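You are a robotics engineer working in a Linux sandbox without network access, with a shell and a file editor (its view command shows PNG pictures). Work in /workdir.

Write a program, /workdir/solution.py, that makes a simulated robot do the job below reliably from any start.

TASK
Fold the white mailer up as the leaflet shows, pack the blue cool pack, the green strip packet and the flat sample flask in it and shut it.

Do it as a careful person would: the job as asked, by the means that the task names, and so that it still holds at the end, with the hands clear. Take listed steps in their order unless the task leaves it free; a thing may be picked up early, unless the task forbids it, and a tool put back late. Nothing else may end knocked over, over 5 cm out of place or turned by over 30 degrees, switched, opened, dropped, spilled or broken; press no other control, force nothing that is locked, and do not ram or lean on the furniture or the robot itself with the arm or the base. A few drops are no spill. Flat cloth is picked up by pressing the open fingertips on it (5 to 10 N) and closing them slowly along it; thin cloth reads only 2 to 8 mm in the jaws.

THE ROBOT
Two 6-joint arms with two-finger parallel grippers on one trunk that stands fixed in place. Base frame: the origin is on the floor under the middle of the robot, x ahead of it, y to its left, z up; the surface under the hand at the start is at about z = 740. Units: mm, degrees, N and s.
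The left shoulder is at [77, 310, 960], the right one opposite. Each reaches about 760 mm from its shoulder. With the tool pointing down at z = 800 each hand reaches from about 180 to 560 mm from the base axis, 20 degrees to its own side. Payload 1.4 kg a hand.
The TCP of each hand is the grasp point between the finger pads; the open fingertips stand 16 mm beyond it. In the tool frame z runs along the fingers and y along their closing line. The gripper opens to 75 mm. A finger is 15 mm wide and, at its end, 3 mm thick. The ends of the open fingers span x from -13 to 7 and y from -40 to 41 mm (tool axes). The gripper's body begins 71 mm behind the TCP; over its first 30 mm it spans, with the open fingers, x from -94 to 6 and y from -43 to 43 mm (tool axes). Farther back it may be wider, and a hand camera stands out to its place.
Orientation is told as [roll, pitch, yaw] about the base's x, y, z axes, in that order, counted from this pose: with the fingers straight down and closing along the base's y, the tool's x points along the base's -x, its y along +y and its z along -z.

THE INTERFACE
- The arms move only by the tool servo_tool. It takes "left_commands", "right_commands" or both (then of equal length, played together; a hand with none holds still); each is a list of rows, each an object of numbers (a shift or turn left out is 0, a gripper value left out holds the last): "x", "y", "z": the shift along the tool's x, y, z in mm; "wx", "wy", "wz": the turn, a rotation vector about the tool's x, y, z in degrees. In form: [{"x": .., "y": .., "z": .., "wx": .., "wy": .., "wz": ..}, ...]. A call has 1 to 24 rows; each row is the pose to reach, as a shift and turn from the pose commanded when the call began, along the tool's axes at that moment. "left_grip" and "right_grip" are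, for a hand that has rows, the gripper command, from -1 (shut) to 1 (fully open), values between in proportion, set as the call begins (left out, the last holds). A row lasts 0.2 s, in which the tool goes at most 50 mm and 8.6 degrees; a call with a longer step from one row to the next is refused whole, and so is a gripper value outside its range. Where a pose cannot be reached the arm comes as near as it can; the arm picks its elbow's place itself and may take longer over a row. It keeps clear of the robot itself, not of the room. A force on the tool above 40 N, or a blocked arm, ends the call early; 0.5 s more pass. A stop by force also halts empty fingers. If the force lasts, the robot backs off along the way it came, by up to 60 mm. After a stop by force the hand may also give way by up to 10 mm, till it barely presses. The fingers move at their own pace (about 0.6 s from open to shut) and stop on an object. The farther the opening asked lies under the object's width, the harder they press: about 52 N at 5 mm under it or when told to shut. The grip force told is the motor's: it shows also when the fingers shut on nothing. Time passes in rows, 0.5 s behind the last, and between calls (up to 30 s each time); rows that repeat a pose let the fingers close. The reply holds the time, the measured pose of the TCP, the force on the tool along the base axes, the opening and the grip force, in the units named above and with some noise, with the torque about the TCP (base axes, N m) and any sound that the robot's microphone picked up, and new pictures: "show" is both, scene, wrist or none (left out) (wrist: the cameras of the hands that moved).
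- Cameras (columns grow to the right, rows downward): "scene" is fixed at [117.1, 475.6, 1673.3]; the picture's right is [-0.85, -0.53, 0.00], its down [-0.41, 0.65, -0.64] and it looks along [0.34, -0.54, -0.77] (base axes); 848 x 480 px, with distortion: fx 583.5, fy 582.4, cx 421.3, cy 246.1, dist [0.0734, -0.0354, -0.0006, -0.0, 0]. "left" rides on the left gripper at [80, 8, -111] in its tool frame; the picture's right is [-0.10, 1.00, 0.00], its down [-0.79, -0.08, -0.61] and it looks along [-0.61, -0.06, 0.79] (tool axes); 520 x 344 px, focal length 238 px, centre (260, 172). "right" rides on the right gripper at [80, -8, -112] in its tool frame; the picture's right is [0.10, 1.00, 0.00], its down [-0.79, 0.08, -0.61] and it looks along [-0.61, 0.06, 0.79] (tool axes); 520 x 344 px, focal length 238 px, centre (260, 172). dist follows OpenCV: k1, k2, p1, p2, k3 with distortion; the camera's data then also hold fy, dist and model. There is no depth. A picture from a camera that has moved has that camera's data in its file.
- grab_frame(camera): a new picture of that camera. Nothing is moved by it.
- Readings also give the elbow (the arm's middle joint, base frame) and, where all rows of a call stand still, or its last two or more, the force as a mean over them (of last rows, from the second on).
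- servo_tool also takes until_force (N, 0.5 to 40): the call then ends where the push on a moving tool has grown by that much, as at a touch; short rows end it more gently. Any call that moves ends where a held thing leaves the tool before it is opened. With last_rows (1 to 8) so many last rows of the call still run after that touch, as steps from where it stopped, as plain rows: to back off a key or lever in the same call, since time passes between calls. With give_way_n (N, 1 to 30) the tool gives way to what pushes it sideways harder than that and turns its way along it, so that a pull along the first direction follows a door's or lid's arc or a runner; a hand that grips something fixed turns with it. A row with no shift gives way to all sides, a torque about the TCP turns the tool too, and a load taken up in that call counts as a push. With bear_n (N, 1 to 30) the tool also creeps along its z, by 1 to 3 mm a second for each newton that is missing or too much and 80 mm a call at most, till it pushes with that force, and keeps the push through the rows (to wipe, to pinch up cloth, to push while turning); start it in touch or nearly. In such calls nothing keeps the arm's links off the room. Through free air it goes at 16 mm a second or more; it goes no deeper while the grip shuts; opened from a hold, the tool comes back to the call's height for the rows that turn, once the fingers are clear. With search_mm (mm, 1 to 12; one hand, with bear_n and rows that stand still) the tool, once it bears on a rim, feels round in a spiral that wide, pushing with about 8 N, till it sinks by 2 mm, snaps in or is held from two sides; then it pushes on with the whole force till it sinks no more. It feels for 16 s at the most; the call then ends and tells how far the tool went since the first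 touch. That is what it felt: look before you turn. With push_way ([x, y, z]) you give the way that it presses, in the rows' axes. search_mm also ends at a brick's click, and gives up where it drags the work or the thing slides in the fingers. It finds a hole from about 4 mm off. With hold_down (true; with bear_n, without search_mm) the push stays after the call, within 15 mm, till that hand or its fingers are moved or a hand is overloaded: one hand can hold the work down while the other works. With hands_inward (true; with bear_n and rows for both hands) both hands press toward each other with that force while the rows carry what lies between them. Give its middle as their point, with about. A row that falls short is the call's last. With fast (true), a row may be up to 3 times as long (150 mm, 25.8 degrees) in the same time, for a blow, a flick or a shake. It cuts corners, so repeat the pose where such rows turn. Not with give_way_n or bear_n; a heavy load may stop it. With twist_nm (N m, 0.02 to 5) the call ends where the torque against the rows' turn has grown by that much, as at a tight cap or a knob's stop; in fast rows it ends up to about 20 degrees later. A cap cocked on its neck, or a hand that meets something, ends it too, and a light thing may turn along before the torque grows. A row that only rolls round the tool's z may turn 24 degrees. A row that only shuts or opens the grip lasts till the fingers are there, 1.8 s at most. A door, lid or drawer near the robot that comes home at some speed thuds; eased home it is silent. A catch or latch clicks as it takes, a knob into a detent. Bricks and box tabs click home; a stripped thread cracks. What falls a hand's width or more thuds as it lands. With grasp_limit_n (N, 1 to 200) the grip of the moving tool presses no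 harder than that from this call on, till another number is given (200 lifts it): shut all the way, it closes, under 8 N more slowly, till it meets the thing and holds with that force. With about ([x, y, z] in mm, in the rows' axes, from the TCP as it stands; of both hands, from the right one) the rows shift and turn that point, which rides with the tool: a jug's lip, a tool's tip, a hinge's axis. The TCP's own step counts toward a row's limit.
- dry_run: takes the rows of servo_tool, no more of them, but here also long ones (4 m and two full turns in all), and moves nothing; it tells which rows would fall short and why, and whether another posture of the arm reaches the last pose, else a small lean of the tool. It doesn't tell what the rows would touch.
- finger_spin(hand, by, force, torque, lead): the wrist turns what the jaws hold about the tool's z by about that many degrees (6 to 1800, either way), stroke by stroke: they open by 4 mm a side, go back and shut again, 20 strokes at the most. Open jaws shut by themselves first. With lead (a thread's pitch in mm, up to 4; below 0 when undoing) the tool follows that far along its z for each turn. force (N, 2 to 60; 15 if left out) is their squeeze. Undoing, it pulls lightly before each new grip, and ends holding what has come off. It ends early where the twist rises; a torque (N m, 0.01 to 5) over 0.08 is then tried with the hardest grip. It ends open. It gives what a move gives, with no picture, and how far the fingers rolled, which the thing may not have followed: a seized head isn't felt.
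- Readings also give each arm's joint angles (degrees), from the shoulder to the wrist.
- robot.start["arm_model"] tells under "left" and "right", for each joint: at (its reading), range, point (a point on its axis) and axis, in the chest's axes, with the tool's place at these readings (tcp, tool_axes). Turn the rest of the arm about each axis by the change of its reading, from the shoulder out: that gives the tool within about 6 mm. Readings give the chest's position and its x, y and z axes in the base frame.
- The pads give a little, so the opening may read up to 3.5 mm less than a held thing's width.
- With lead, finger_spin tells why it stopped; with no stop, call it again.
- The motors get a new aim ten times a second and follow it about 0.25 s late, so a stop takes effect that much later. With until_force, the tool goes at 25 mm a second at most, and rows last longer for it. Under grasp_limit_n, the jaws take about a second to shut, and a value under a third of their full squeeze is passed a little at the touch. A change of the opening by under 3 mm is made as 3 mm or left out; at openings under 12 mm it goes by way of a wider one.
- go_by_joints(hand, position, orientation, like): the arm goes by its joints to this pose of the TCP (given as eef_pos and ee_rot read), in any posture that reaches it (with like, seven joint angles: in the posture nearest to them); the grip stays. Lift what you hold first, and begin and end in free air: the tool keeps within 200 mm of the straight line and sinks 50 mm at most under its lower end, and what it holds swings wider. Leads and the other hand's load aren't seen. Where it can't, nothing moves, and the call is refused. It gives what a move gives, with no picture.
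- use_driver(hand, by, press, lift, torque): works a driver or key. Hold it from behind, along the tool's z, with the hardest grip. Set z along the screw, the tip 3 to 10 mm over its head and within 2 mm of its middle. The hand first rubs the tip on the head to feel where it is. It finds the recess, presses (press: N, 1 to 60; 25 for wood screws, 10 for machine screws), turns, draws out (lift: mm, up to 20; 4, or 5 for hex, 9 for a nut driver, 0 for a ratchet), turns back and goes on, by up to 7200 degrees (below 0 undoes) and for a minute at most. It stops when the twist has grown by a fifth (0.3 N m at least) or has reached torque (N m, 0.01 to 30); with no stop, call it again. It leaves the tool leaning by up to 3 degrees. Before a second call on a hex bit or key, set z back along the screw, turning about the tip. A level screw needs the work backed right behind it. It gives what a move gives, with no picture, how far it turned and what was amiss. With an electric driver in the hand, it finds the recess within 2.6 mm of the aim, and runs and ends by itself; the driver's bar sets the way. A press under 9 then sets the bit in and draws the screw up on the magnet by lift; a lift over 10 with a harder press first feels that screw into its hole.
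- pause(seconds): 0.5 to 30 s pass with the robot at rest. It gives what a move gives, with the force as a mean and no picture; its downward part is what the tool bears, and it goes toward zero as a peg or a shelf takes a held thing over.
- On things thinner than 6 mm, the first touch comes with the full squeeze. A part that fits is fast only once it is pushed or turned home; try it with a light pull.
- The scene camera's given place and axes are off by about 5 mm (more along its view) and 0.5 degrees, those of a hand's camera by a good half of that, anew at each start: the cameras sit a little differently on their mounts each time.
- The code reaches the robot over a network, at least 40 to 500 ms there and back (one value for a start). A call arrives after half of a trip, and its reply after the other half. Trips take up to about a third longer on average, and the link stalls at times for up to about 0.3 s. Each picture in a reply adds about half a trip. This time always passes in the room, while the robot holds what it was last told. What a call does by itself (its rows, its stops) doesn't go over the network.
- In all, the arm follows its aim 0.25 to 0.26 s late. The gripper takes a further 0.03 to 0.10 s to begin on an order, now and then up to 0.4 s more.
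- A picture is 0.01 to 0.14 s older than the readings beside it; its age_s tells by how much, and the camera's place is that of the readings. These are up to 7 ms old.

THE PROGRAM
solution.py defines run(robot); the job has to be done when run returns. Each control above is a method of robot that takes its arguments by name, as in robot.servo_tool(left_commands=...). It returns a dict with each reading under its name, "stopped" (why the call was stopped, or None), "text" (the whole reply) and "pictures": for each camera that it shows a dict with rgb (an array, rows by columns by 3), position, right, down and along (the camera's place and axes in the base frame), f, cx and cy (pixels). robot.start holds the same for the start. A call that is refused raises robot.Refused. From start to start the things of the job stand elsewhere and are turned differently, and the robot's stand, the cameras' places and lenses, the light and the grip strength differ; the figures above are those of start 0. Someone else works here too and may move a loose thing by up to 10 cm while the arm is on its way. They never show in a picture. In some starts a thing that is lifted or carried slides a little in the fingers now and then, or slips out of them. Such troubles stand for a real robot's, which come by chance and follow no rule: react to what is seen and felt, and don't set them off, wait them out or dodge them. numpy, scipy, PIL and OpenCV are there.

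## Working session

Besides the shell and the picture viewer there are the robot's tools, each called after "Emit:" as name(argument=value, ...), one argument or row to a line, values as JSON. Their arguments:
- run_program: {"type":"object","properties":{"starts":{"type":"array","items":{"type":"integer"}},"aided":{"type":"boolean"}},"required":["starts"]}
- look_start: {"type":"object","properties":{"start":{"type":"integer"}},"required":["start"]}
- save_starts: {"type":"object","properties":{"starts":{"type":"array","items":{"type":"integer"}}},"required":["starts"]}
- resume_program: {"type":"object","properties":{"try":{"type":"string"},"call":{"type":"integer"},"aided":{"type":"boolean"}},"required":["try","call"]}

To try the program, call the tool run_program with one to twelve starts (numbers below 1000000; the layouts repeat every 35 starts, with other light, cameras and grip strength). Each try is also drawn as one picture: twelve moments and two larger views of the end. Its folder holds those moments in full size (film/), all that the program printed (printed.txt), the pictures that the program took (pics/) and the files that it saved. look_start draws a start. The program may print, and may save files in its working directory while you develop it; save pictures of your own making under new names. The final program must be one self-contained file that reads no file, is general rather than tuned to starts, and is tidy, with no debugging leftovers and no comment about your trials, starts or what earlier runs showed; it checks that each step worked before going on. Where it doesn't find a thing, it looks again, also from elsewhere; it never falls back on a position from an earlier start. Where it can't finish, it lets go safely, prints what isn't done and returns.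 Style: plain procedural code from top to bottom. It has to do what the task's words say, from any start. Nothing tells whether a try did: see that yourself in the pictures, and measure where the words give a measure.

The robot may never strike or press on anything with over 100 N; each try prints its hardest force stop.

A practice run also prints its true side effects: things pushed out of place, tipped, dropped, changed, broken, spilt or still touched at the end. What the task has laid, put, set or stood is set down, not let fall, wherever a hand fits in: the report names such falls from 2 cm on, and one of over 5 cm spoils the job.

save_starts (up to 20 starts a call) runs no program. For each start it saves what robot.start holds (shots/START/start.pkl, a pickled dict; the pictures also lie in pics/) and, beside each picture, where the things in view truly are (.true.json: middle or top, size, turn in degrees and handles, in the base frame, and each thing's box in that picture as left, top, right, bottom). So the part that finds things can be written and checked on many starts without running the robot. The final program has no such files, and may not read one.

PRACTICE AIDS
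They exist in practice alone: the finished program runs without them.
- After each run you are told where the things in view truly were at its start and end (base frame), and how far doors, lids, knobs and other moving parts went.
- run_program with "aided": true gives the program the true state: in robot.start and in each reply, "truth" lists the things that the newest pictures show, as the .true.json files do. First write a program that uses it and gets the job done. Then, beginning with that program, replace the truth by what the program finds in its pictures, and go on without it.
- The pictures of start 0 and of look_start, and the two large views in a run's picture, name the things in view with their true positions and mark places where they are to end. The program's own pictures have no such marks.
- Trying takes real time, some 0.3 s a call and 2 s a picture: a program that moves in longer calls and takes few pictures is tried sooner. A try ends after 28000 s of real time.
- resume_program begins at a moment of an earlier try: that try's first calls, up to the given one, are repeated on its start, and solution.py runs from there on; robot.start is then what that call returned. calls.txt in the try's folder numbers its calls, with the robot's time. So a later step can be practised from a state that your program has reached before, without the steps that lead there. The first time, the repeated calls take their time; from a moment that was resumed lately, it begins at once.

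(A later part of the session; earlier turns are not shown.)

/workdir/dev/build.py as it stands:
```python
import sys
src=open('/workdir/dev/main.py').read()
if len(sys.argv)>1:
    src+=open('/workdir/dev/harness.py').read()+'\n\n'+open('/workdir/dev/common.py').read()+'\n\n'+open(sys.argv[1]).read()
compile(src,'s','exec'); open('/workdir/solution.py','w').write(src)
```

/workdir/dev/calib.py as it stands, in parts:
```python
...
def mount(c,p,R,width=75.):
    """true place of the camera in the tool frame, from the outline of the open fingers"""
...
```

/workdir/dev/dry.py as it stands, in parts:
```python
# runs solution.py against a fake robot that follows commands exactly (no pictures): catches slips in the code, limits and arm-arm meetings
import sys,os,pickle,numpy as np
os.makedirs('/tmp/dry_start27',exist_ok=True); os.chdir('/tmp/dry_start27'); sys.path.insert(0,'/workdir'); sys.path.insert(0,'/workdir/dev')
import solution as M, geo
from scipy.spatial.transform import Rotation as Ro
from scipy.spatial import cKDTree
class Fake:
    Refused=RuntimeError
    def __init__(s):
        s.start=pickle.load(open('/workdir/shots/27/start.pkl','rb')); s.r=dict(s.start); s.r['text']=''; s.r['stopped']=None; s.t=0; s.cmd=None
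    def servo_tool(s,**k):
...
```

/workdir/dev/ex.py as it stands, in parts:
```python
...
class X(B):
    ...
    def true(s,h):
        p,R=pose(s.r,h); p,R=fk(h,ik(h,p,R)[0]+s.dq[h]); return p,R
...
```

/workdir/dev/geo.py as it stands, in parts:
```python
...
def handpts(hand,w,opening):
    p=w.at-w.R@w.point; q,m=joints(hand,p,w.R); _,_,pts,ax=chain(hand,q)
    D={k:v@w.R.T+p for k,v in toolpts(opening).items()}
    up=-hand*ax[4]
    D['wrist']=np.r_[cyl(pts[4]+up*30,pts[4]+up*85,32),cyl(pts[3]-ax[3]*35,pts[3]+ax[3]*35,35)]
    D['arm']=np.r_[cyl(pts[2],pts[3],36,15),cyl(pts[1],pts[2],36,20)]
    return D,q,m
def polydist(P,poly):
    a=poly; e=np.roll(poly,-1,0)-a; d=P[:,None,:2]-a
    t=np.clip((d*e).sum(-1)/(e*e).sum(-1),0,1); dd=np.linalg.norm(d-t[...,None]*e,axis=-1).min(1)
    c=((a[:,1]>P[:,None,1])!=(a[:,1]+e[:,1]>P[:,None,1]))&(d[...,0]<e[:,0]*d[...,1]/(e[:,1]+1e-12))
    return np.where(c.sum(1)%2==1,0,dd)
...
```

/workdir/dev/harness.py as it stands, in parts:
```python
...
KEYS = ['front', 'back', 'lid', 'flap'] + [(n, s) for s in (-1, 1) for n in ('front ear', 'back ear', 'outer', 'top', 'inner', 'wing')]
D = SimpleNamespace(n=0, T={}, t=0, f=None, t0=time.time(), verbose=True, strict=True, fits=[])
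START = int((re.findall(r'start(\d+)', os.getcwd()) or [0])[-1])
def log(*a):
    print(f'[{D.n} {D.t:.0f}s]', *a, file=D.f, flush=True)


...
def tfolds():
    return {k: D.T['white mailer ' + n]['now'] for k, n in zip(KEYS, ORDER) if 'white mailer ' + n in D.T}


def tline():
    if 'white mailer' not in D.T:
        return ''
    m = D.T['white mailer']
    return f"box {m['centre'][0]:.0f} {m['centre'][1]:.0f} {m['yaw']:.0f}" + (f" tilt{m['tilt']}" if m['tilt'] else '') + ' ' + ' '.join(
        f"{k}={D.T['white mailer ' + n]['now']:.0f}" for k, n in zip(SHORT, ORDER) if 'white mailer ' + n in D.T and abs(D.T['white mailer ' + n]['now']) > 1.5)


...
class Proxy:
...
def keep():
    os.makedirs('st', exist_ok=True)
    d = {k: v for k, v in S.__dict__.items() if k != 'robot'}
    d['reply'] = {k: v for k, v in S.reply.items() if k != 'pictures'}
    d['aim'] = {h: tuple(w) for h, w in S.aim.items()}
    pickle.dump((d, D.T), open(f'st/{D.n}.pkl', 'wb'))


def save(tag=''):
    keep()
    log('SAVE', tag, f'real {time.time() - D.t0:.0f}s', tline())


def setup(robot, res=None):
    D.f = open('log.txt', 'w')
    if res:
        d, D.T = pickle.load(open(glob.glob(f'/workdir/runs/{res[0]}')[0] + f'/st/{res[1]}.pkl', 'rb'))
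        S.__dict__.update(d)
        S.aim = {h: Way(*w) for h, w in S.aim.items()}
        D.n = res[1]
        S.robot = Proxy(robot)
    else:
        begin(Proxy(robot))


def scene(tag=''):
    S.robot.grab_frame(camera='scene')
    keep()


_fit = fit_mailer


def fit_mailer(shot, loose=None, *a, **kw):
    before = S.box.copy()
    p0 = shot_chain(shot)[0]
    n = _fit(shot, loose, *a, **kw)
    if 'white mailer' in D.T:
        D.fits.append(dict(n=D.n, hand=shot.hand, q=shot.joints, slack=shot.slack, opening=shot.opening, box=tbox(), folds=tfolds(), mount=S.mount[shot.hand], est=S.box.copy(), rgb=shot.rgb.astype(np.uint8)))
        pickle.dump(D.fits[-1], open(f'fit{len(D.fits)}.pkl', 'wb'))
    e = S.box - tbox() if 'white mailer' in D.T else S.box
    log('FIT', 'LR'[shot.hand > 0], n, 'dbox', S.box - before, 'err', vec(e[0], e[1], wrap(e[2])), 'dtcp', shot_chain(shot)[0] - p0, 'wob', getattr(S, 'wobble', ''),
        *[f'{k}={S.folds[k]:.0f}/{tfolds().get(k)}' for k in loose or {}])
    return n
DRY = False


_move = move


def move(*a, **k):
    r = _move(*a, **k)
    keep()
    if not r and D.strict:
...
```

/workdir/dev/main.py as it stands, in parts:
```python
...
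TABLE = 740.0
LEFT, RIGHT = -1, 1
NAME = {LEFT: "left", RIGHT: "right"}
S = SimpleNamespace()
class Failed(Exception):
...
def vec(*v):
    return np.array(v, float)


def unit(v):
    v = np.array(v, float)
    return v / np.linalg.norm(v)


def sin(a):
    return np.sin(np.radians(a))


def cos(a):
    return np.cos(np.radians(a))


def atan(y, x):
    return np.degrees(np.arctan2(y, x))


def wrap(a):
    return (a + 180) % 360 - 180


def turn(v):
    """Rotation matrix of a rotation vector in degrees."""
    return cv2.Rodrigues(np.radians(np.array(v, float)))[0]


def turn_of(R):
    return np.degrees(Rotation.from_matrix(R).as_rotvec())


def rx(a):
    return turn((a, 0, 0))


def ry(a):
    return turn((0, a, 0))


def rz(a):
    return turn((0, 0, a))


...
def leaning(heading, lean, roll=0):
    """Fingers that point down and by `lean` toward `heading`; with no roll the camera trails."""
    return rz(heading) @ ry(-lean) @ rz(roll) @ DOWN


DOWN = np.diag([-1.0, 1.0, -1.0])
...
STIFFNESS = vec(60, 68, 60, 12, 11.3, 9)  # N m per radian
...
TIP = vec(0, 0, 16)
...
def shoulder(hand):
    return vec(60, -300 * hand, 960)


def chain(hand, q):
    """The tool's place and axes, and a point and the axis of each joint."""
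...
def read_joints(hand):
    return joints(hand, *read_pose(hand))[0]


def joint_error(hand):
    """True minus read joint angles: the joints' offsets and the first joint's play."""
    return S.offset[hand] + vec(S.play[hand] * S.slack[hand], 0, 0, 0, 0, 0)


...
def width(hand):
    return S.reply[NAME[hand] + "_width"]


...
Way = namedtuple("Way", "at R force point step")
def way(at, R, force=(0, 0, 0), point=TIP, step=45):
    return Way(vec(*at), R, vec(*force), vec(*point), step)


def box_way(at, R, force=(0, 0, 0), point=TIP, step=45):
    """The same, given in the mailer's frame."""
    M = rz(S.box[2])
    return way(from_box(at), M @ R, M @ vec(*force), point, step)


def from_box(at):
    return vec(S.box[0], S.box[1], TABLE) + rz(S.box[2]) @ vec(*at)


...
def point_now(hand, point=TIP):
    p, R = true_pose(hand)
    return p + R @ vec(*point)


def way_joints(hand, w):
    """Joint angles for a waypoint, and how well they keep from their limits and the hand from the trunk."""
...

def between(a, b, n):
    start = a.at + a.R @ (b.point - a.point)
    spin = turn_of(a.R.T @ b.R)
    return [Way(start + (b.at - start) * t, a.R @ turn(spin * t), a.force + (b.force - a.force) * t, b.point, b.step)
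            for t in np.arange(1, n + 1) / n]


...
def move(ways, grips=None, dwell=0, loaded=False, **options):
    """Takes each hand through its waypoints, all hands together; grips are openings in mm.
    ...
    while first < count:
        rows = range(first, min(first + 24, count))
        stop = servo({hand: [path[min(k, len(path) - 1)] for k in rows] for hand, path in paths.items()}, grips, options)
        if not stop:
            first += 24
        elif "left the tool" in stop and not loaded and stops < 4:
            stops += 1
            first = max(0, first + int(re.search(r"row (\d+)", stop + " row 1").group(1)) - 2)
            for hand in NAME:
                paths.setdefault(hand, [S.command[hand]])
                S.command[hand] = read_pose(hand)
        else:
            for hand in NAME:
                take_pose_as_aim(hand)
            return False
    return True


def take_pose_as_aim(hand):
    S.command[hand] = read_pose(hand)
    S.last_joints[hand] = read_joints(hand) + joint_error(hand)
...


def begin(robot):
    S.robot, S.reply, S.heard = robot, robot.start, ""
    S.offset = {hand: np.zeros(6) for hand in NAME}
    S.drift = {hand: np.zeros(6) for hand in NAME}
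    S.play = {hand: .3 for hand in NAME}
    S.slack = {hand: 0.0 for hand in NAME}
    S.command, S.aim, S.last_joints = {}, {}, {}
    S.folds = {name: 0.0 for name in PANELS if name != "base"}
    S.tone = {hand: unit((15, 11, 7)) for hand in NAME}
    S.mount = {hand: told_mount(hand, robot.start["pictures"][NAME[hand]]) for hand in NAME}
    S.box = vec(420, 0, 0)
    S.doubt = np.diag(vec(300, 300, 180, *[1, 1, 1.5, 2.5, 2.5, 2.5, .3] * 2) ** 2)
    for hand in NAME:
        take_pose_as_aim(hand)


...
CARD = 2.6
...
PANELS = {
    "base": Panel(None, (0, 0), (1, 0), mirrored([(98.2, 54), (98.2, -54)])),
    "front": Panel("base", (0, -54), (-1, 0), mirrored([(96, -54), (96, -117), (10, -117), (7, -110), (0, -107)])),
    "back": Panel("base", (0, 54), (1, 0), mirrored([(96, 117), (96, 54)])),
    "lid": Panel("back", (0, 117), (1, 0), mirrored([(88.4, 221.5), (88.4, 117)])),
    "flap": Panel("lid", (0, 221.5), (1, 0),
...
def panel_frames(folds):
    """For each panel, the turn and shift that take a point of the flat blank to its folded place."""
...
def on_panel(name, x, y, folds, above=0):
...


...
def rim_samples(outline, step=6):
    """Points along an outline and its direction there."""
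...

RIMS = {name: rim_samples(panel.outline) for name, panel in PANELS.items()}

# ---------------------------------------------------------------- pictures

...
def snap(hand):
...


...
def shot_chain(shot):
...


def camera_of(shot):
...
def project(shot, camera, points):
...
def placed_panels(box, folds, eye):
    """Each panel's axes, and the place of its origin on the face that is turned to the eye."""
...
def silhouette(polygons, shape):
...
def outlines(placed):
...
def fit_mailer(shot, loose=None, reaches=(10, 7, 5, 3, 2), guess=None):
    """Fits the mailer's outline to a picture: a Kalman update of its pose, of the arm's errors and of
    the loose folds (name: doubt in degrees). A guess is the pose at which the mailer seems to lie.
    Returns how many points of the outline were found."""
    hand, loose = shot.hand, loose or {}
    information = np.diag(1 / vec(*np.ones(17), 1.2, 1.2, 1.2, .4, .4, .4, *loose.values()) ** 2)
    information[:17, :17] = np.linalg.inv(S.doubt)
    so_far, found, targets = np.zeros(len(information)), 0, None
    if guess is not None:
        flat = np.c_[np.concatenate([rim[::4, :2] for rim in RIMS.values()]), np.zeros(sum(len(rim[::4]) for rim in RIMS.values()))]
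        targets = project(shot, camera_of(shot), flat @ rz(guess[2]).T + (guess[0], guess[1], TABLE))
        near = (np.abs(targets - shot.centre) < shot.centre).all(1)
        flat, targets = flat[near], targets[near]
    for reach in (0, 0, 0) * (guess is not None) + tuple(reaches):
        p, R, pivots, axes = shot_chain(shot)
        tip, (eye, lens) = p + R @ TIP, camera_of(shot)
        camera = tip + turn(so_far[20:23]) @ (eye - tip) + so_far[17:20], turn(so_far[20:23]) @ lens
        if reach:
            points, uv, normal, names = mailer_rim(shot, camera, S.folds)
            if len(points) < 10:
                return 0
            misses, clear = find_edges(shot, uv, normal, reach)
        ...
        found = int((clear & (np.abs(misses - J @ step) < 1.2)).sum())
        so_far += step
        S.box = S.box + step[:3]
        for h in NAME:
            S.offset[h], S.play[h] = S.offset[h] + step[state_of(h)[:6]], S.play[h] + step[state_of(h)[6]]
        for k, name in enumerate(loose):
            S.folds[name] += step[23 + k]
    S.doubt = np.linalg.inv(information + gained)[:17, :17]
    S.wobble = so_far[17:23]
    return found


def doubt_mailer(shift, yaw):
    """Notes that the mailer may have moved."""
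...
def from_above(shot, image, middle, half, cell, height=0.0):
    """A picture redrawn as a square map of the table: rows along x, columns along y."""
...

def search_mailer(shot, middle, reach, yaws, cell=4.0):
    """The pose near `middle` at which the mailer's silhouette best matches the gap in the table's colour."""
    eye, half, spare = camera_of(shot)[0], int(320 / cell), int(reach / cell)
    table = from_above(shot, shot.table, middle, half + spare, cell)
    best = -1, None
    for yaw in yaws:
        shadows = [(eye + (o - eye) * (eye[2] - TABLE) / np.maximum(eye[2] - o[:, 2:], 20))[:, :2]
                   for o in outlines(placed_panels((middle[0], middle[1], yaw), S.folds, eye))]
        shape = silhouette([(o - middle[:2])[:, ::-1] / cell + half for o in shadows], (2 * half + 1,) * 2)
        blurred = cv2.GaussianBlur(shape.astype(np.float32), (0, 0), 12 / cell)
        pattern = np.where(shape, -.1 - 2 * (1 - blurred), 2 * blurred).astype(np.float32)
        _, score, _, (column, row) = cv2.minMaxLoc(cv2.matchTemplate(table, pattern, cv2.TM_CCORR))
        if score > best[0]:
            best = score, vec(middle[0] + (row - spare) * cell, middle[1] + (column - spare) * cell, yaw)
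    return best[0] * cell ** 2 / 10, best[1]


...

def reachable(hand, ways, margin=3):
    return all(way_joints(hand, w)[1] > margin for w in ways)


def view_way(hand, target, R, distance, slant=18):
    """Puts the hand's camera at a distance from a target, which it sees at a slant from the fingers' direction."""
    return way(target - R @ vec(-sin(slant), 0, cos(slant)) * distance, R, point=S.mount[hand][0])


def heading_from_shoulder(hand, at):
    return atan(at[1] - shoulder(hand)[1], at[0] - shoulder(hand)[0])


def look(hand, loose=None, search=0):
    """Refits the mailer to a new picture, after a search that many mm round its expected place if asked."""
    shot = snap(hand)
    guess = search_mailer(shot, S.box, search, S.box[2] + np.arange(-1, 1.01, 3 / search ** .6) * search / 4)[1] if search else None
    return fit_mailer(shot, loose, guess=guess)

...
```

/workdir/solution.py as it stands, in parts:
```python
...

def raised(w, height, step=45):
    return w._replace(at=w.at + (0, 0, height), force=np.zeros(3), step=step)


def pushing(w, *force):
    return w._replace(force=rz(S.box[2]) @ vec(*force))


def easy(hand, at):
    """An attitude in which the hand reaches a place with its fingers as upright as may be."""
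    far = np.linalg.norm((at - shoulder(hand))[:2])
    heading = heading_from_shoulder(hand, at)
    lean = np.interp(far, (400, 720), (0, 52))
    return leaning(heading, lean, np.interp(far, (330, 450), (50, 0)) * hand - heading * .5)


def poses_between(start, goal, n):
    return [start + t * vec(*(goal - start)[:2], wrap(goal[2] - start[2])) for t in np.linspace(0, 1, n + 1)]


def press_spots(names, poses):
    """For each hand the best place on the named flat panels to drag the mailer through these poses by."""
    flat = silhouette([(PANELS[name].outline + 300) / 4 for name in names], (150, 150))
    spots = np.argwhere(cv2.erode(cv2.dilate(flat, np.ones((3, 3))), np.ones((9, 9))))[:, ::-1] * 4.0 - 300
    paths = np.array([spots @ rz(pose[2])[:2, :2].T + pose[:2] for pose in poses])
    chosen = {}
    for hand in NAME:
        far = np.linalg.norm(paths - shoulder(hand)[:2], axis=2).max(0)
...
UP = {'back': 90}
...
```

```bash
cd /workdir/dev && cp main.py main_old.py && cp harness.py harness_old.py && mkdir -p old && mv x*.py g[0-9]*.py d[0-9].py t1.py old/ && python - <<'E'
src=open('main.py').read()
head=src[:src.index('def search_mailer(')]
head=head.replace('''            for hand in NAME:
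                take_pose_as_aim(hand)
            return False
    return True
''','''            for hand in NAME:
                take_pose_as_aim(hand)
            raise Failed(stop)
''')
head=head.replace('''    S.command, S.aim, S.last_joints = {}, {}, {}
''','''    S.command, S.aim, S.last_joints, S.holds, S.items = {}, {}, {}, {}, {}
''')
head=head.replace('''    S.wobble = so_far[17:23]
''','')
head=head.replace('''def from_box(at):''','''def raised(w, height, step=45):
    return w._replace(at=w.at + (0, 0, height), force=np.zeros(3), step=step)


def backed(w, by, step=45):
    return w._replace(at=w.at - w.R[:, 2] * by, force=np.zeros(3), step=step)


def shifted(w, *by):
    return w._replace(at=w.at + rz(S.box[2]) @ vec(*by), force=np.zeros(3))


def pushing(w, *force):
    return w._replace(force=rz(S.box[2]) @ vec(*force))


def landing(w, height=60):
    """From above down to a waypoint, whose force comes only after the touch."""
    return [raised(w, height, 70), raised(w, 10, 30), raised(w, -1, 12), w._replace(step=20)]


def pad_of(R, heading, opening):
    """The tip of the finger whose pad faces a heading."""
    return vec(0, -opening / 2 * np.sign(R[:, 1] @ (cos(heading), sin(heading), 0)), 16)


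def from_box(at):''')
head=head.replace('''def between(a, b, n):''','''def reachable(hand, ways, margin=3):
    return all(way_joints(hand, w)[1] > margin for w in ways)


def heading_from_shoulder(hand, at):
    return atan(at[1] - shoulder(hand)[1], at[0] - shoulder(hand)[0])


def felt_force(hand):
    """The force that a hand exerts, judged by how far the soft arm stays behind its aim."""
    w = S.aim[hand]
    points, axes = chain(hand, read_joints(hand) + joint_error(hand))[2:]
    levers = np.cross(axes, (w.at - points) / 1000)
    softness = 1000 * levers.T @ (levers / STIFFNESS[:, None])
    return w.force + np.linalg.solve(softness + np.eye(3) * .5, w.at - point_now(hand, w.point))


def between(a, b, n):''')
head=head.replace('''RIMS = {name: rim_samples(panel.outline) for name, panel in PANELS.items()}
''','''RIMS = {name: rim_samples(panel.outline) for name, panel in PANELS.items()}
BLANK = np.array([(x, y, 0) for rim in RIMS.values() for x, y in rim[::3, :2]])
''')
head=head.replace('''        flat = np.c_[np.concatenate([rim[::4, :2] for rim in RIMS.values()]), np.zeros(sum(len(rim[::4]) for rim in RIMS.values()))]
        targets = project(shot, camera_of(shot), flat @ rz(guess[2]).T + (guess[0], guess[1], TABLE))
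        near = (np.abs(targets - shot.centre) < shot.centre).all(1)
        flat, targets = flat[near], targets[near]
''','''        targets = project(shot, camera_of(shot), BLANK @ rz(guess[2]).T + (guess[0], guess[1], TABLE))
        near = (np.abs(targets - shot.centre) < shot.centre).all(1)
        flat, targets = BLANK[near], targets[near]
''')
tail='''def search(shot, shapes, middle, size, reach, cell):
    """Slides shapes (lists of polygons round the origin) over the table near `middle`, to where one best matches
    a gap in the table's colour. Returns the score (1 at best), that shape's index and its place."""
    eye, half, spare = camera_of(shot)[0] - (middle[0], middle[1], TABLE), int(size / cell), int(reach / cell)
    table = from_above(shot, shot.table, middle, half + spare, cell)
    matches = []
    for k, polygons in enumerate(shapes):
        shadows = [(eye + (p - eye) * eye[2] / np.maximum(eye[2] - p[:, 2:], 20))[:, :2] for p in polygons]
        shape = silhouette([shadow[:, ::-1] / cell + half for shadow in shadows], (2 * half + 1,) * 2)
        blurred = cv2.GaussianBlur(shape.astype(np.float32), (0, 0), 3)
        pattern = np.where(shape, -.1 - 2 * (1 - blurred), 2 * blurred).astype(np.float32)
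        _, score, _, (column, row) = cv2.minMaxLoc(cv2.matchTemplate(table, pattern, cv2.TM_CCORR))
        matches.append((score / (pattern[pattern > 0].sum() + 1), k, middle[:2] + (vec(row, column) - spare) * cell))
    return max(matches, key=lambda match: match[0])


def search_mailer(shot, reach, spin, spin_step):
    """The score and pose of the mailer's best match within a reach and a turn from its expected pose."""
    yaws, eye = S.box[2] + np.arange(-spin, spin + 1, spin_step), camera_of(shot)[0] - from_box((0, 0, 0))
    shapes = [[outline - (0, 0, TABLE) for outline in outlines(placed_panels((0, 0, yaw), S.folds, eye + (0, 0, TABLE)))]
              for yaw in yaws]
    score, k, place = search(shot, shapes, S.box, 340, reach, 4)
    return score, vec(*place, wrap(yaws[k]))


# ---------------------------------------------------------------- looking about

def home(hand):
    return way((290, -290 * hand, TABLE + 190), DOWN, step=70)


def view_way(hand, target, R, distance, slant=18):
    """Puts the hand's camera at a distance from a target, which it sees at a slant from the fingers' direction."""
    eye = target - R @ vec(-sin(slant), 0, cos(slant)) * distance
    return way(eye + R @ (TIP - S.mount[hand][0]), R, step=70)


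def lookout(hand):
    """Where a hand waits, above its side of the mailer and with all of it in view."""
    return view_way(hand, vec(np.clip(S.box[0], 380, 450), -65 * hand, TABLE + 60), leaning(75 * hand, 18), 330)


def overhead(hand, w):
    """The waypoint between the lookout and a place beside the mailer."""
    tip = w.at + w.R @ (TIP - w.point)
    return way((tip[0], tip[1], max(tip[2], TABLE + 170)), w.R @ turn(turn_of(w.R.T @ lookout(hand).R) / 2), step=70)


def approach(hand, *ways):
    return [overhead(hand, ways[0]), ways[0]._replace(step=70), *ways[1:]]


def departure(hand, *ways):
    return [*ways, overhead(hand, (S.aim[hand], *ways)[-1]), lookout(hand)]


def loose_folds():
    """The folds whose angles a picture has to tell, and how doubtful they are."""
    doubts = {"lid": 6} if S.folds["back"] > 30 else {}
    for name in ("flap",) if S.folds["inner", LEFT] else ("front", "back"):
        if S.folds[name]:
            doubts[name] = 8
    return doubts


def locate(*hands):
    """Finds the mailer anew from the lookouts of these hands."""
    if any(np.linalg.norm(S.aim[hand].at - lookout(hand).at) > 25 for hand in hands):
        move({hand: [lookout(hand)] for hand in hands}, dwell=1)
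    for hand in hands:
        shot = snap(hand)
        score, pose = search_mailer(shot, 30, 9, 3)
        if score < .6:
            score, pose = search_mailer(shot, 140, 40, 4)
        if hand == hands[0]:
            doubt_mailer(6 + np.linalg.norm((pose - S.box)[:2]), 2 + abs(wrap(pose[2] - S.box[2])))
        if score < .3 or fit_mailer(shot, loose_folds(), guess=pose) < 40:
            raise Failed("the mailer was not seen")


def calibration_shots(hand):
    """Views the flat blank from several postures, which tells the arm's errors and the camera's place."""
    middle = from_box((0, 10, 0))
    heading = heading_from_shoulder(hand, middle)
    shots = []
    for lean, roll, distance, slant in ((5, 0, 300, 18), (15, -70, 280, 18), (35, 0, 260, 18), (15, 70, 280, 18),
                                        (5, 0, 205, 38), (10, 30 * hand, 205, 38)):
        views = [view_way(hand, middle, leaning(heading, lean + more, roll), distance, slant) for more in range(0, 40, 5)]
        views = [w for w in views if reachable(hand, [w]) and w.at[2] > TABLE + 35]
        if views:
            move({hand: views[:1]}, {hand: 75}, dwell=1)
            shots.append(snap(hand))
    shifts = [shift for shift in map(find_mount, shots) if shift is not None]
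    if shifts:
        S.mount[hand] = S.mount[hand][0] + np.median(shifts, 0), S.mount[hand][1]
    return shots


MAP_X, MAP_Y = np.arange(-200, 1301, 5), np.arange(-750, 751, 5)


def map_table(shots):
    """Notes the table's front edge, how far back it is clear, and each place's distance from its bounds."""
    free = sum(from_above(shot, shot.table, (550, 0), 150, 5) for shot in shots) > .5
    blank = [(outline[:, :2] - (MAP_X[0], MAP_Y[0]))[:, ::-1] / 5
             for outline in outlines(placed_panels(S.box, {}, vec(0, 0, 0)))]
    hidden = (~free & (silhouette(blank, free.shape) == 0)).astype(np.uint8)
    disc = cv2.getStructuringElement(cv2.MORPH_ELLIPSE, (19, 19))
    blocked = (hidden & cv2.dilate(cv2.erode(hidden, disc), disc, iterations=2)) > 0
    S.back = MAP_X[np.argmax(blocked & (MAP_X > 540)[:, None], 0)]
    S.edge = np.percentile(MAP_X[np.argmax(~blocked, 0)][np.abs(MAP_Y) < 400], 60)
    S.room = cv2.distanceTransform((~blocked).astype(np.uint8), cv2.DIST_L2, 5) * 5


def survey():
    """Finds the blank, calibrates the arms on it, and maps the table."""
    shots = [snap(hand) for hand in NAME]
    _, pose, shot = max(((*search_mailer(shot, 240, 180, 6), shot) for shot in shots), key=lambda match: match[0])
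    S.box = pose
    if fit_mailer(shot) < 70:
        raise Failed("the mailer was not seen")
    for hand in NAME:
        move({-hand: [home(-hand)]})
        for shot in calibration_shots(hand):
            fit_mailer(shot, guess=search_mailer(shot, 40, 9, 3)[1])
            shots.append(shot)
    move({hand: [home(hand)] for hand in NAME}, dwell=1)
    map_table(shots + [snap(hand) for hand in NAME])


# ---------------------------------------------------------------- the things to pack

SIZE = {"cool pack": (95, 52, 17), "strip packet": (80, 40, 17), "flask": (86, 42, 20)}


def colour_of(name, shot):
    r, g, b = shot.rgb.transpose(2, 0, 1)
    return {"cool pack": (b > 1.5 * r) & (b > 1.1 * g) & (b > 60),
            "strip packet": (g > 1.35 * r) & (g > 1.2 * b) & (g > 30),
            "flask": (r > 2.1 * g) & (r > 2.1 * b) & (r > 70)}[name]


def spot(name, shot, middle, reach):
    """Looks for a thing near `middle`, by its colour and then its silhouette; notes its pose if it is there."""
    foot = np.array([(1, 1, 0), (1, -1, 0), (-1, -1, 0), (-1, 1, 0)]) * SIZE[name] / 2
    top = foot + (0, 0, SIZE[name][2])
    faces = [foot, top] + [np.array([foot[k - 1], foot[k], top[k], top[k - 1]]) for k in range(4)]
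    yaws = np.arange(-90, 90, 4)
    shapes = [[face @ rz(yaw).T for face in faces] for yaw in yaws]
    coloured = from_above(shot, colour_of(name, shot), middle, reach // 3, 3, 12) > .5
    _, _, blobs, centres = cv2.connectedComponentsWithStats(cv2.dilate(coloured.astype(np.uint8), np.ones((9, 9))))
    matches = [search(shot, shapes, middle[:2] + (centre[::-1] - reach // 3) * 3, 110, 50, 2)
               for area, centre in zip(blobs[1:, 4], centres[1:]) if 130 < area < 2500]
    score, k, place = max(matches, key=lambda match: match[0], default=(0, 0, None))
    if score > .5:
        S.items[name] = vec(*place, yaws[k])
    return score > .5


def find_item(name, first):
    """Looks over the table for a thing, from one view after another."""
    for x, y, height, heading in ((290, 290, 190, 0), (230, 370, 230, 10), (360, 240, 260, -20), (300, 330, 250, 45)):
        for hand in (first, -first):
            move({hand: [way((x, -y * hand, TABLE + height), leaning(-heading * hand, 0), step=70)]}, {hand: 75}, dwell=1)
            if spot(name, snap(hand), vec(500, -250 * hand), 390):
                return
    raise Failed(f"the {name} was not seen")


def hand_for(name):
    return LEFT if S.items[name][1] > 0 else RIGHT


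def grasp_way(pose, lean):
    return way((pose[0], pose[1], TABLE + 4), leaning(pose[2], lean), step=25)


def find_grasp(name):
    """The waypoint and lean of the most upright grasp across a thing, or None where it lies too far away."""
    for lean in range(0, 31, 5):
        for flip in (0, 180):
            w = grasp_way(S.items[name] + (0, 0, flip), lean)
            if reachable(hand_for(name), [w, backed(w, 85), raised(w, 35)], 5):
                return w, lean
    return None


def drag_way(hand, at, force=(0, 0, 0)):
    """A fingertip pressed on a thing's top."""
    lean = np.interp(np.linalg.norm((at - shoulder(hand))[:2]), (400, 720), (15, 58))
    return way(at, leaning(heading_from_shoulder(hand, at), lean, 90 * hand), force, step=30)


def pick_up(name):
    """Takes a thing across its middle, after dragging it nearer if need be. Returns the hand and its lean."""
    for _ in range(7):
        hand, expected, grasp = hand_for(name), S.items[name], find_grasp(name)
        top = vec(expected[0], expected[1], TABLE + SIZE[name][2])
        move({hand: [backed(grasp[0] if grasp else drag_way(hand, top), 85, 70)]}, {hand: 75}, dwell=1)
        if not spot(name, snap(hand), expected, 165):
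            find_item(name, hand)
        elif np.linalg.norm((S.items[name] - expected)[:2]) > 25 or hand != hand_for(name):
            continue
        elif grasp and find_grasp(name):
            w, lean = find_grasp(name)
            move({hand: [backed(w, 85, 70), backed(w, 30), w]})
            move({}, {hand: 0}, grasp_limit_n=10)
            if abs(width(hand) - SIZE[name][1] + 1.5) < 5:
                return hand, lean
            move({hand: [w, w, backed(w, 85)]}, {hand: 75}, grasp_limit_n=200)
        elif not grasp:
            top[:2] = S.items[name][:2]
            inward = vec(*unit(vec(400, -360 * hand) - top[:2]), 0)
            end = top + inward * min(np.linalg.norm(top[:2] - (400, -360 * hand)), 200)
            move({hand: landing(drag_way(hand, top, (0, 0, -4)), 35)}, {hand: 0})
            move({hand: [drag_way(hand, top + (end - top) * t, inward * 3 - (0, 0, 4)) for t in (.1, .4, .7, 1)]})
            move({hand: [raised(S.aim[hand], 0), raised(S.aim[hand], 50)]})
            S.items[name] = vec(end[0], end[1], S.items[name][2])
    raise Failed(f"the {name} could not be picked up")


def set_down(hand, name, ways):
    """Carries a thing through waypoints and lets go of it at the last."""
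    move({hand: ways}, loaded=True)
    if width(hand) < SIZE[name][1] - 8:
        raise Failed(f"the {name} slipped out")
    move({}, {hand: width(hand) + 12}, grasp_limit_n=200)


def parking_pose(name, hand, lean):
    """A place beside the working area, away from the table's bounds, the blank and the other things."""
    def cost(pose):
        others = [np.linalg.norm((other - pose)[:2]) for key, other in S.items.items() if key != name]
        room = S.room[np.searchsorted(MAP_X, pose[0]), np.searchsorted(MAP_Y, pose[1])]
        lacks = vec(70 - room, 120 - min(others, default=120), 345 - np.linalg.norm((S.box - pose)[:2]))
        return np.maximum(lacks, 0) @ (50, 30, 5) + abs(pose[0] - 420) + 2 * abs(abs(pose[1]) - 410)

    poses = sorted((vec(x, -y * hand, 0) for x in range(320, 640, 10) for y in range(380, 540, 10)), key=cost)
    return next(pose for pose in poses if reachable(hand, [grasp_way(pose, lean), backed(grasp_way(pose, lean), 85)], 5))


def find_items():
    for name in SIZE:
        find_item(name, RIGHT if name == "flask" else LEFT)


def clear_away(name):
    """Lays a thing aside, where the mailer will not meet it and a hand can easily fetch it."""
    hand, lean = pick_up(name)
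    pose = parking_pose(name, hand, lean)
    w = grasp_way(pose, lean)
    set_down(hand, name, [raised(S.aim[hand], 30), raised(w, 30, 40), raised(w, 1, 20)])
    S.items[name] = pose
    move({hand: [backed(w, 60), home(hand)]})


def pack(name):
    """Lays a thing in the box, on top of those before it."""
    below = list(SIZE)[:list(SIZE).index(name)]
    if not below:
        steady(LEFT, lid_grip, 380, -75, 0)
        let_go(LEFT)
    locate(hand_for(name))
    hand, lean = pick_up(name)
    tilt, floor = 8, CARD + sum(SIZE[other][2] for other in below)
    R = rx(tilt) @ leaning(90 + 90 * hand, lean)
    w = box_way((0, 3, floor + 5 + SIZE[name][1] / 2 * sin(tilt)), R, step=20)
    above, beside = backed(w, (100 - floor) / cos(lean)), box_way((hand * 190, -60, 105), R)
    set_down(hand, name, [raised(S.aim[hand], 35), beside, above, w])
    move({hand: departure(hand, above, box_way((hand * 110, -50, 130), R))}, dwell=1)
    shot = snap(hand)
    if from_above(shot, colour_of(name, shot), S.box, 25, 3, floor + SIZE[name][2]).sum() < 8:
        raise Failed(f"the {name} is not in the box")


# ---------------------------------------------------------------- moving and holding the mailer

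def within_room(x, y, yaw):
    """The nearest pose at which the mailer rests on the table and keeps clear of what stands behind it."""
    points = np.concatenate([RIMS[name][:, :2] @ R[:, :2].T + p for name, (R, p) in panel_frames(S.folds).items()])
    points = points @ rz(yaw).T
    return vec(min(max(x, S.edge + 90), (np.interp(y + points[:, 1], MAP_Y, S.back) - points[:, 0]).min() - 12), y, yaw)


def poses_between(start, goal, n):
    return [start + t * vec(*(goal - start)[:2], wrap(goal[2] - start[2])) for t in np.linspace(0, 1, n + 1)]


def easy(hand, at):
    """An attitude in which the hand reaches a place with its fingers as upright as may be."""
    far = np.linalg.norm((at - shoulder(hand))[:2])
    heading = heading_from_shoulder(hand, at)
    return leaning(heading, np.interp(far, (400, 720), (0, 52)), np.interp(far, (330, 450), (50, 0)) * hand - heading / 2)


def press_paths(poses):
    """For each hand the path of the best place on the blank to drag it through these poses by."""
    flat = silhouette([(panel.outline + 300) / 4 for panel in PANELS.values()], (150, 150))
    spots = np.argwhere(cv2.erode(cv2.dilate(flat, np.ones((3, 3))), np.ones((9, 9))))[:, ::-1] * 4.0 - 300
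    paths = np.array([spots @ rz(pose[2])[:2, :2].T + pose[:2] for pose in poses])
    chosen = {}
    for hand in NAME:
        far = np.linalg.norm(paths - shoulder(hand)[:2], axis=2).max(0)
        aside = (-hand * (paths[..., 1] - np.array(poses)[:, 1:2])).min(0)
        fit = (paths[..., 0].min(0) > max(S.edge + 20, 255)) & (far < 610)
        if not fit.any():
            return None
        merit = np.minimum(aside, 130 + aside / 10) - np.maximum(far - 480, 0) / 4
        chosen[hand] = paths[:, np.argmax(np.where(fit, merit, -1e6))]
    return chosen if (chosen[LEFT] - chosen[RIGHT])[:, 1].min() > 175 else None


def slide_blank():
    """Drags and turns the blank to where its walls can be raised, in strokes of two pressed fingertips."""
    x = within_room(415, 0, -32)[0]
    goal = within_room(x, 0, np.interp(x, (365, 415), (-22, -40)))
    for _ in range(9):
        locate(LEFT, RIGHT)
        spin = wrap(goal[2] - S.box[2])
        if abs(spin) < 4 and np.linalg.norm((goal - S.box)[:2]) < 12:
            return
        for most in (100, 80, 65, 50, 35, 20, 0):
            end = vec(goal[0], goal[1], S.box[2] + np.clip(spin * 1.1, -most, most))
            count = int(max(abs(end[2] - S.box[2]) / 7, np.linalg.norm((end - S.box)[:2]) / 22)) + 2
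            poses = [S.box] + [within_room(*pose) for pose in poses_between(S.box, end, count)[1:]]
            paths = press_paths(poses)
            if paths:
                break
        else:
            raise Failed("the mailer lies out of reach")
        landings, strokes = {}, {}
        for hand, path in paths.items():
            path = np.c_[path, np.full(len(path), TABLE + CARD)]
            landings[hand] = landing(way(path[0], easy(hand, path[0]), (0, 0, -8)))
            strokes[hand] = [way(b, easy(hand, b), (b - a) * 6 / (np.linalg.norm(b - a) + .1) - (0, 0, 8), step=70)
                             for a, b in zip(path, path[1:])]
        move(landings, {hand: 0 for hand in NAME})
        move(strokes)
        move({hand: [raised(S.aim[hand], 0), raised(S.aim[hand], 50)] for hand in NAME})
        S.box = poses[-1]
    raise Failed("the mailer could not be slid into place")


def pinch(hand, least=1, most=4.5, dwell=0):
    """Shuts the jaws and checks by their opening what thickness of card they hold."""
    move({}, {hand: 0}, dwell=dwell)
    if not least < width(hand) < most:
        raise Failed("the jaws missed the card")


def front_grip(hand, x=55):
    return box_way((hand * x, -58, 35), rx(4) @ leaning(90 + 90 * hand, 35), step=25)


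def lid_grip(hand, angle=90):
    return box_way(on_panel("back", hand * 50, 200, {"back": angle}), rx(angle - 90) @ leaning(90 + 90 * hand, 45), step=35)


def flap_grip(hand, angle=0, lid=0):
    at = on_panel("flap", hand * 45, 250, {"back": 90, "lid": lid, "flap": angle})
    return box_way(at, rx(lid + angle) @ leaning(90 + 90 * hand, 30), step=35)


def let_go(hand):
    """Opens a hand that holds the mailer and takes it to its lookout."""
    if hand in S.holds:
        clear = {lid_grip: 105, flap_grip: 60}.get(S.holds.pop(hand), 70)
        move({hand: [raised(S.aim[hand], 0)]}, {hand: 55}, dwell=1)
        move({hand: departure(hand, backed(S.aim[hand], clear))}, dwell=1)


def carry(hand, grip, x, yaw, *angle):
    """Takes the held mailer over the table to a pose."""
    goal, ways = within_room(x, 0, yaw), []
    for S.box in poses_between(S.box, goal, 1 + int(abs(wrap(goal[2] - S.box[2])) / 10)):
        ways.append(grip(hand, *angle))
    move({hand: ways[1:]})


def steady(hand, grip, x, yaw, press, *angle):
    """Has a hand pinch the mailer, set it at a pose and press it down; the other hand then looks where it is."""
    let_go(-hand)
    if S.holds.get(hand) is not grip:
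        let_go(hand)
        locate(hand)
        w = grip(hand, np.clip(S.folds["back"] + S.folds["lid"] / 2, 75, 95)) if grip is lid_grip else grip(hand)
        move({hand: approach(hand, backed(w, 105 if grip is lid_grip else 70), w)}, {hand: 60})
        S.holds[hand] = grip
        pinch(hand)
    carry(hand, grip, x, yaw, *angle)
    S.folds.update({"front": 87} if grip is front_grip else {"back": (*angle, 90)[0], "lid": 0})
    if press:
        move({hand: [pushing(S.aim[hand], 0, 0, -press)]})
        locate(-hand)


def sweep(hand, name, way_at, angles, most):
    """Pushes a panel round its hinge in steps, each with the force that the last one took."""
    hinge = rz(S.box[2]) @ panel_frames(S.folds)[name][0] @ vec(*PANELS[name].axis, 0)
    for before, angle in zip(angles, angles[1:]):
        force = turn(hinge * (angle - before)) @ felt_force(hand)
        move({hand: [way_at(angle)._replace(force=force * min(1, most / (np.linalg.norm(force) + .01)))]})


# ---------------------------------------------------------------- the front and back walls
# Card springs back by nearly half, so each crease is bent well past its angle.

def prise_front():
    """One fingertip stands behind the hinge, the other grips the wall's edge, and the hand tips over."""
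    R, foot = leaning(90, 3, -90), (-30, -48, CARD)
    move({LEFT: landing(box_way(foot, R, (0, 0, -20), pad_of(R, 270, 75)))}, {LEFT: 75})
    move({}, {LEFT: 0}, grasp_limit_n=12)
    heel = pad_of(R, 270, width(LEFT))
    for angles in ((5, 10), (15,), (20,), (25,), (32,)):
        move({LEFT: [box_way(foot, rx(-angle) @ R, (0, 0, -20), heel, 12) for angle in angles]})
    move({LEFT: [raised(S.aim[LEFT], 0), raised(S.aim[LEFT], 60)]}, {LEFT: 75}, grasp_limit_n=200)
    S.folds["front"] = 7


def front_roll(angle, lift=0, press=0):
    at = on_panel("front", 25, -84, {"front": angle}) + (0, 0, lift)
    return box_way(at, leaning(90, 90 - angle, -90), (0, 0, -press), step=30)


def raise_front():
    """Slips a finger under the prised edge, pinches the wall and stands it up."""
    locate(LEFT, RIGHT)
    prise_front()
    move({LEFT: [lookout(LEFT)]}, dwell=1)
    locate(RIGHT, LEFT)
    hold = box_way((20, 62, CARD), leaning(-40, 48, 90), (0, 0, -12))
    R = leaning(90, 55, -90)
    pad = pad_of(R, 90, 30)
    move({LEFT: landing(hold), RIGHT: landing(box_way((25, -128, 1), R, (0, 0, -2), pad))}, {LEFT: 0, RIGHT: 30})
    move({RIGHT: [box_way((25, -114, 1), R, (0, 2, -2), pad, 12), box_way((25, -104, 2), R, (0, 3, -.5), pad, 12)]})
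    move({RIGHT: [box_way((25, -98, 22), R, (0, 1.5, 1.5), pad, 12)]})
    move({RIGHT: [box_way((25, -83, 10), R, (0, 2, 0), pad, 12)]})
    move({RIGHT: [front_roll(35, press=5)]}, {RIGHT: 0})
    pinch(RIGHT)
    move({RIGHT: [front_roll(angle, press=5) for angle in (48, 61, 74, 88, 102)]})
    move({RIGHT: [front_roll(75), front_roll(55)]})
    move({LEFT: [raised(hold, 0), raised(hold, 80), lookout(LEFT)], RIGHT: []}, {RIGHT: 40})
    move({RIGHT: departure(RIGHT, backed(S.aim[RIGHT], 55))})
    S.folds["front"] = 52


def front_overbend(angle, press=0):
    return box_way(on_panel("front", 5, -84, {"front": angle}), rx(90 - angle) @ leaning(0, 20), (0, 0, -press), step=40)


def crease_front():
    """Bends the front wall far over and waits, till it stays upright."""
    locate(LEFT)
    w = front_overbend(np.clip(S.folds["front"], 62, 90))
    move({LEFT: approach(LEFT, backed(w, 55), w)}, {LEFT: 50})
    pinch(LEFT)
    move({LEFT: [front_overbend(angle, np.interp(angle, (130, 155), (5, 11))) for angle in (75, 90, 105, 120, 134, 147)]})
    S.robot.pause(seconds=14)
    move({LEFT: [front_overbend(angle, 2) for angle in (134, 121, 108, 95)]})
    move({LEFT: [front_overbend(82)]}, {LEFT: 45}, dwell=1)
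    move({LEFT: departure(LEFT, backed(S.aim[LEFT], 55))}, dwell=1)
    S.folds["front"] = 85
    locate(LEFT, RIGHT)
    if S.folds["front"] < 72:
        raise Failed("the front wall does not stay up")


def fork_way(angle):
    """The open jaws astride the lid's side, as it rises about the back wall's hinge."""
    heading, lean, x, y, above = (np.interp(angle, (0, 25, 50, 75), values) for values in (
        (-15, -25, -40, -45), (55, 68, 85, 90), (-60, -60, -55, -50), (244, 240, 220, 200), (20, -12, -4, -2)))
    force = rx(angle) @ vec(0, 0, np.interp(angle, (0, 20), (0, 1.5)))
    return box_way(on_panel("back", x, y, {"back": angle}, above), rx(angle) @ leaning(heading, lean, 90), force,
                   (0, 37.5, 16), 35)


def raise_back():
    """Tips the blank by its front wall, which lifts the lid; forks the lid and swings it up."""
    locate(RIGHT, LEFT)
    under = shifted(fork_way(0), 0, 0, -6)
    beside = shifted(under, -72, 20, 10)
    move({LEFT: [raised(beside, 70, 70)], RIGHT: [raised(front_roll(87), 70, 70), front_roll(87)]}, {LEFT: 75, RIGHT: 45})
    pinch(RIGHT)
    move({RIGHT: [front_roll(63, 5), front_roll(40, 12)], LEFT: [beside]})
    move({LEFT: [under]})
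    move({RIGHT: [front_roll(83)]})
    move({RIGHT: [S.aim[RIGHT], raised(S.aim[RIGHT], 60)]}, {RIGHT: 40})
    hold, R = box_way((-5, -7, CARD), leaning(90, 18, -90), (0, 0, -13)), leaning(90, 14, -90)
    move({RIGHT: [box_way((-5, -20, 85), R, step=70), box_way((-5, -10, 40), R), *landing(hold)[1:]]}, {RIGHT: 0})
    move({LEFT: [fork_way(angle) for angle in (15, 25, 38, 50)]})
    move({LEFT: [fork_way(62), fork_way(75), lid_grip(LEFT)]})
    pinch(LEFT)
    S.holds[LEFT], S.folds["back"] = lid_grip, 90
    move({LEFT: [pushing(lid_grip(LEFT, 93), 0, 0, -5)]})
    move({RIGHT: [raised(hold, 0), box_way((5, -15, 60), leaning(90, 18, -90)),
                  box_way((70, -90, 150), leaning(90, 25, -90)), lookout(RIGHT)]})


def crease_back():
    steady(LEFT, lid_grip, 435, -55, 0)
    for angles in ((90, 100, 108, 116), (124, 132), (139, 145)):
        move({LEFT: [pushing(lid_grip(LEFT, angle), 0, 0, -np.interp(angle, (100, 145), (8, 6))) for angle in angles]})
    S.robot.pause(seconds=12)
    move({LEFT: [pushing(lid_grip(LEFT, angle), 0, 0, -2) for angle in (135, 120, 105, 90)]})
    pinch(LEFT)


# ---------------------------------------------------------------- the ears and the side walls

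def back_ear_way(side, angle):
    at = on_panel(("back ear", side), side * 128, 70, {**S.folds, ("back ear", side): angle}, -5)
    R = leaning(90 + side * np.interp(angle, (0, 60), (75, 60)), 60, -side * 90)
    return box_way((at[0], at[1], 16), R, step=25)


def fold_back_ear(side):
    """One hand holds the wall by the lid; a finger of the other pushes the ear flat against it."""
    steady(-side, lid_grip, 395, -90 + 10 * side, 10, 83)
    w = back_ear_way(side, -50)
    move({side: approach(side, backed(w, 70), w)}, {side: 0})
    sweep(side, ("back ear", side), lambda angle: back_ear_way(side, angle),
          (-50, -10, 25, 60, 95, 125, 150, 170, 180, 180), 6)
    S.robot.pause(seconds=2)
    ways = [back_ear_way(side, angle) for angle in (130, 95, 70)]
    move({side: departure(side, *ways, raised(backed(ways[-1], 70), 20))})
    S.folds["back ear", side] = 90


def front_ear_way(side, angle):
    x, R = side * np.interp(angle, (30, 90), (138, 127)), leaning(90 + 90 * side, 35)
    at = on_panel(("front ear", side), x, -80, {**S.folds, ("front ear", side): angle}, -5)
    return box_way(at, R, point=pad_of(R, -90, 60), step=25)


def fold_front_ear(side):
    """One hand holds the wall; the other pushes the ear round and squeezes it against the wall."""
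    steady(-side, front_grip, 400, -90, 8)
    w = front_ear_way(side, -45)
    move({side: approach(side, raised(w, 70), w)}, {side: 60})
    sweep(side, ("front ear", side), lambda angle: front_ear_way(side, angle), (-45, -10, 25, 60, 95, 125), 5)
    move({side: [front_grip(side, 66)]}, {side: 0}, dwell=2)
    squeezed = width(side)
    move({side: [front_grip(side, 70)]}, {side: 40})
    move({side: departure(side, raised(S.aim[side], 70))})
    if squeezed < 3.5:
        raise Failed("the ear was not between the jaws")
    S.folds["front ear", side] = 90


def side_way(side, out, y, z, lean, cone, opening=0, force=(0, 0), step=25):
    """The tip of the finger on the outside of a side strip; its place and force count outward and up."""
    R = ry(side * lean) @ leaning(90, cone)
    return box_way((side * out, y, z), R, (side * force[0], 0, force[1]), pad_of(R, 90 + 90 * side, -opening), step)


def press_side(side, force):
    w = box_way((side * 94, -8, 66), rx(8) @ leaning(90 + 90 * side, 5), (0, 0, -force))
    move({side: [box_way((side * 96, -60, 105), leaning(90 + 90 * side, 5)), *landing(w, 30)]}, {side: 30}, dwell=2)
    move({side: [raised(w, 0), raised(w, 30), box_way((side * 130, -50, 130), leaning(90 + 90 * side, 20))]})


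def roll_side(side):
    """Raises a side strip, bends it over the ears, squeezes it against itself and pushes its two tabs home."""
    steady(-side, lid_grip, 400, -88, 10)
    held, S.heard = S.aim[-side], ""
    lifted = raised(held, 36, 15)._replace(R=turn(rz(S.box[2]) @ vec(0, -side * 6, 0)) @ held.R)
    beside = [side_way(side, 255, 15, 60, 55, 5), side_way(side, 250, 15, 6, 55, 5)]
    move({-side: [raised(held, 0), lifted], side: approach(side, *beside)}, {side: 0})
    move({side: [side_way(side, 203, 15, 6, 55, 5, step=15)]})
    move({-side: [raised(held, 0, 15), held]})
    sweep(side, ("outer", side), lambda a: side_way(
        side, 98 + 100 * cos(a) + 4 * sin(a), 15 - a / 5, 100 * sin(a), 55 - a / 12, 5 + a / 5), (3, 20, 45, 70, 93), 6)
    move({side: [side_way(side, 95, -4, 103, 45, 25, 66)._replace(force=felt_force(side))]}, {side: 66}, dwell=1)
    sweep(side, ("outer", side), lambda a: side_way(
        side, 93 - 42 * sin(a), -4, 66 + 42 * cos(a), np.interp(a, (45, 115), (45, 22)), np.interp(a, (5, 90), (25, 33)), 66),
        (5, 25, 45, 65, 90, 112), 7)
    for out, z, lean, opening in ((62, 38, 10, 45), (74, 26, 0, 32)):
        move({side: [side_way(side, out, 0, z, lean, 35, opening, (1, -3))]}, {side: opening})
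    move({side: [side_way(side, 80, 0, 16, -7, 35, 28)]}, {side: 26})
    move({side: [side_way(side, 89, 0, 16, -7, 35, 15)]}, {side: 13}, dwell=3)
    move({side: [side_way(side, 89, 0, 16, -7, 35, 15, (0, -5))]}, {side: 0}, grasp_limit_n=7, dwell=1)
    move({side: [side_way(side, 90, 0, 6, -7, 35, 17, (0, -12), 10)]}, dwell=1)
    move({side: [side_way(side, 82, 0, 16, 0, 35, 28)]}, {side: 30}, grasp_limit_n=200)
    move({side: [side_way(side, 82, y, z, 0, 35, 28, step=45) for y, z in ((0, 95), (-65, 105))]})
    press_side(side, 18)
    move({side: [lookout(side)]})
    if S.heard.count("click") < 2:
        raise Failed("the side wall's tabs did not click home")
    S.folds.update({(name, side): 90 for name in ("outer", "top", "inner")}, front=90)


# ---------------------------------------------------------------- the lid

def wing_way(side, angle):
    x, R = side * np.interp(angle, (30, 90), (131, 122)), leaning(90 + 90 * side, 42)
    at = on_panel(("wing", side), x, 178, {"back": 90, ("wing", side): angle}, -5)
    return box_way(at, R, point=pad_of(R, 90, 60), step=25)


def fold_wing(side):
    """One hand holds the lid; the other pushes the wing round and squeezes it against the lid."""
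    steady(-side, lid_grip if side == LEFT else flap_grip, 380, -88, 10)
    w = wing_way(side, -30)
    move({side: approach(side, shifted(w, side * 55, -30, 50), shifted(w, side * 50, 0, 10), w)}, {side: 60})
    sweep(side, ("wing", side), lambda angle: wing_way(side, angle), (-30, -5, 25, 60, 95, 125), 5)
    squeeze = box_way((side * 56, 54, 128), leaning(90 + 90 * side, 42), step=25)
    move({side: [squeeze]}, {side: 0}, dwell=8)
    squeezed = width(side)
    move({}, {side: 60})
    move({side: departure(side, backed(squeeze, 95))})
    if squeezed < 3.5:
        raise Failed("the wing was not between the jaws")
    S.folds["wing", side] = 93


def crease_flap():
    steady(LEFT, flap_grip, 420, -60, 0)
    for angles in ((0, 15, 30, 45), (60, 75), (88, 98)):
        move({LEFT: [pushing(flap_grip(LEFT, angle, -angle / 8), 0, 0, -6) for angle in angles]})
    S.robot.pause(seconds=4)
    move({LEFT: [pushing(flap_grip(LEFT, angle), 0, 0, -2) for angle in (80, 65, 50)]})
    pinch(LEFT)
    carry(LEFT, flap_grip, 400, -85, 48)
    S.folds["flap"] = 45
    let_go(LEFT)


def tuck_way(lid, flap):
    """The front finger of the open jaws on the back of the flap."""
    R = rx(5) @ leaning(180, 32)
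    at = on_panel("flap", 10, 264.5, {"back": 90, "lid": lid, "flap": flap}, -2)
    return box_way(at, R, point=pad_of(R, 90, 50), step=25)


def corner_way(lid):
    """The open jaws astride the corner of lid and flap."""
    R = rx(np.interp(lid, (15, 40, 60), (8, 29, 37))) @ leaning(180, 32)
    at = on_panel("lid", 10, np.interp(lid, (15, 40, 60), (191, 187, 179)), {"back": 90, "lid": lid}, -1.3)
    return box_way(at, R, point=pad_of(R, -90, 50), step=20)


def top_way(lid, press=0):
    """The left hand's fingertips on top of the lid."""
    at = on_panel("lid", -62, 195, {"back": 90, "lid": lid}, -1.3)
    return box_way(at, rx((lid - 90) / 3) @ leaning(0, 55), rx((lid - 90) / 2.5) @ vec(0, 0, -press), (7, 0, 16), 20)


def bear(hand, w, least, most):
    """Goes to a waypoint with the push that the hand has now, kept mostly downward."""
    force = rz(-S.box[2]) @ felt_force(hand)
    down = np.clip(-force[2], least, most)
    move({hand: [pushing(w, 0, np.clip(force[1], -down / 2, down / 2), -down)]})


def tuck_flap():
    """The right hand folds the flap under and steers it behind the front wall; the left holds the box,
    then pushes the lid down."""
    locate(LEFT, RIGHT)
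    start, hold = tuck_way(0, 30), box_way((-96, -5, 65.6), leaning(0, 62), (0, 0, -12), (7, 0, 16))
    move({RIGHT: [box_way((150, 25, 240), leaning(180, 40), step=70), backed(start, 25), start], LEFT: landing(hold, 40)},
         {LEFT: 0, RIGHT: 50})
    for lid, flap in ((2, 50), (5, 66), (9, 82), (12, 96), (13, 108), (14, 118)):
        bear(RIGHT, tuck_way(lid, flap), 0, 6)
    for lid in (18, 25, 32, 39, 46, 52, 58, 62, 62):
        bear(RIGHT, corner_way(lid), 1 + lid / 14, 10)
    move({LEFT: [raised(hold, 0), box_way((-115, -5, 140), leaning(0, 58)), raised(top_way(50), 15), top_way(50)]})
    eased = way(point_now(RIGHT), S.aim[RIGHT].R, step=12)
    move({LEFT: [top_way(62, 5)], RIGHT: [eased, shifted(eased, 0, -5, 3)]})
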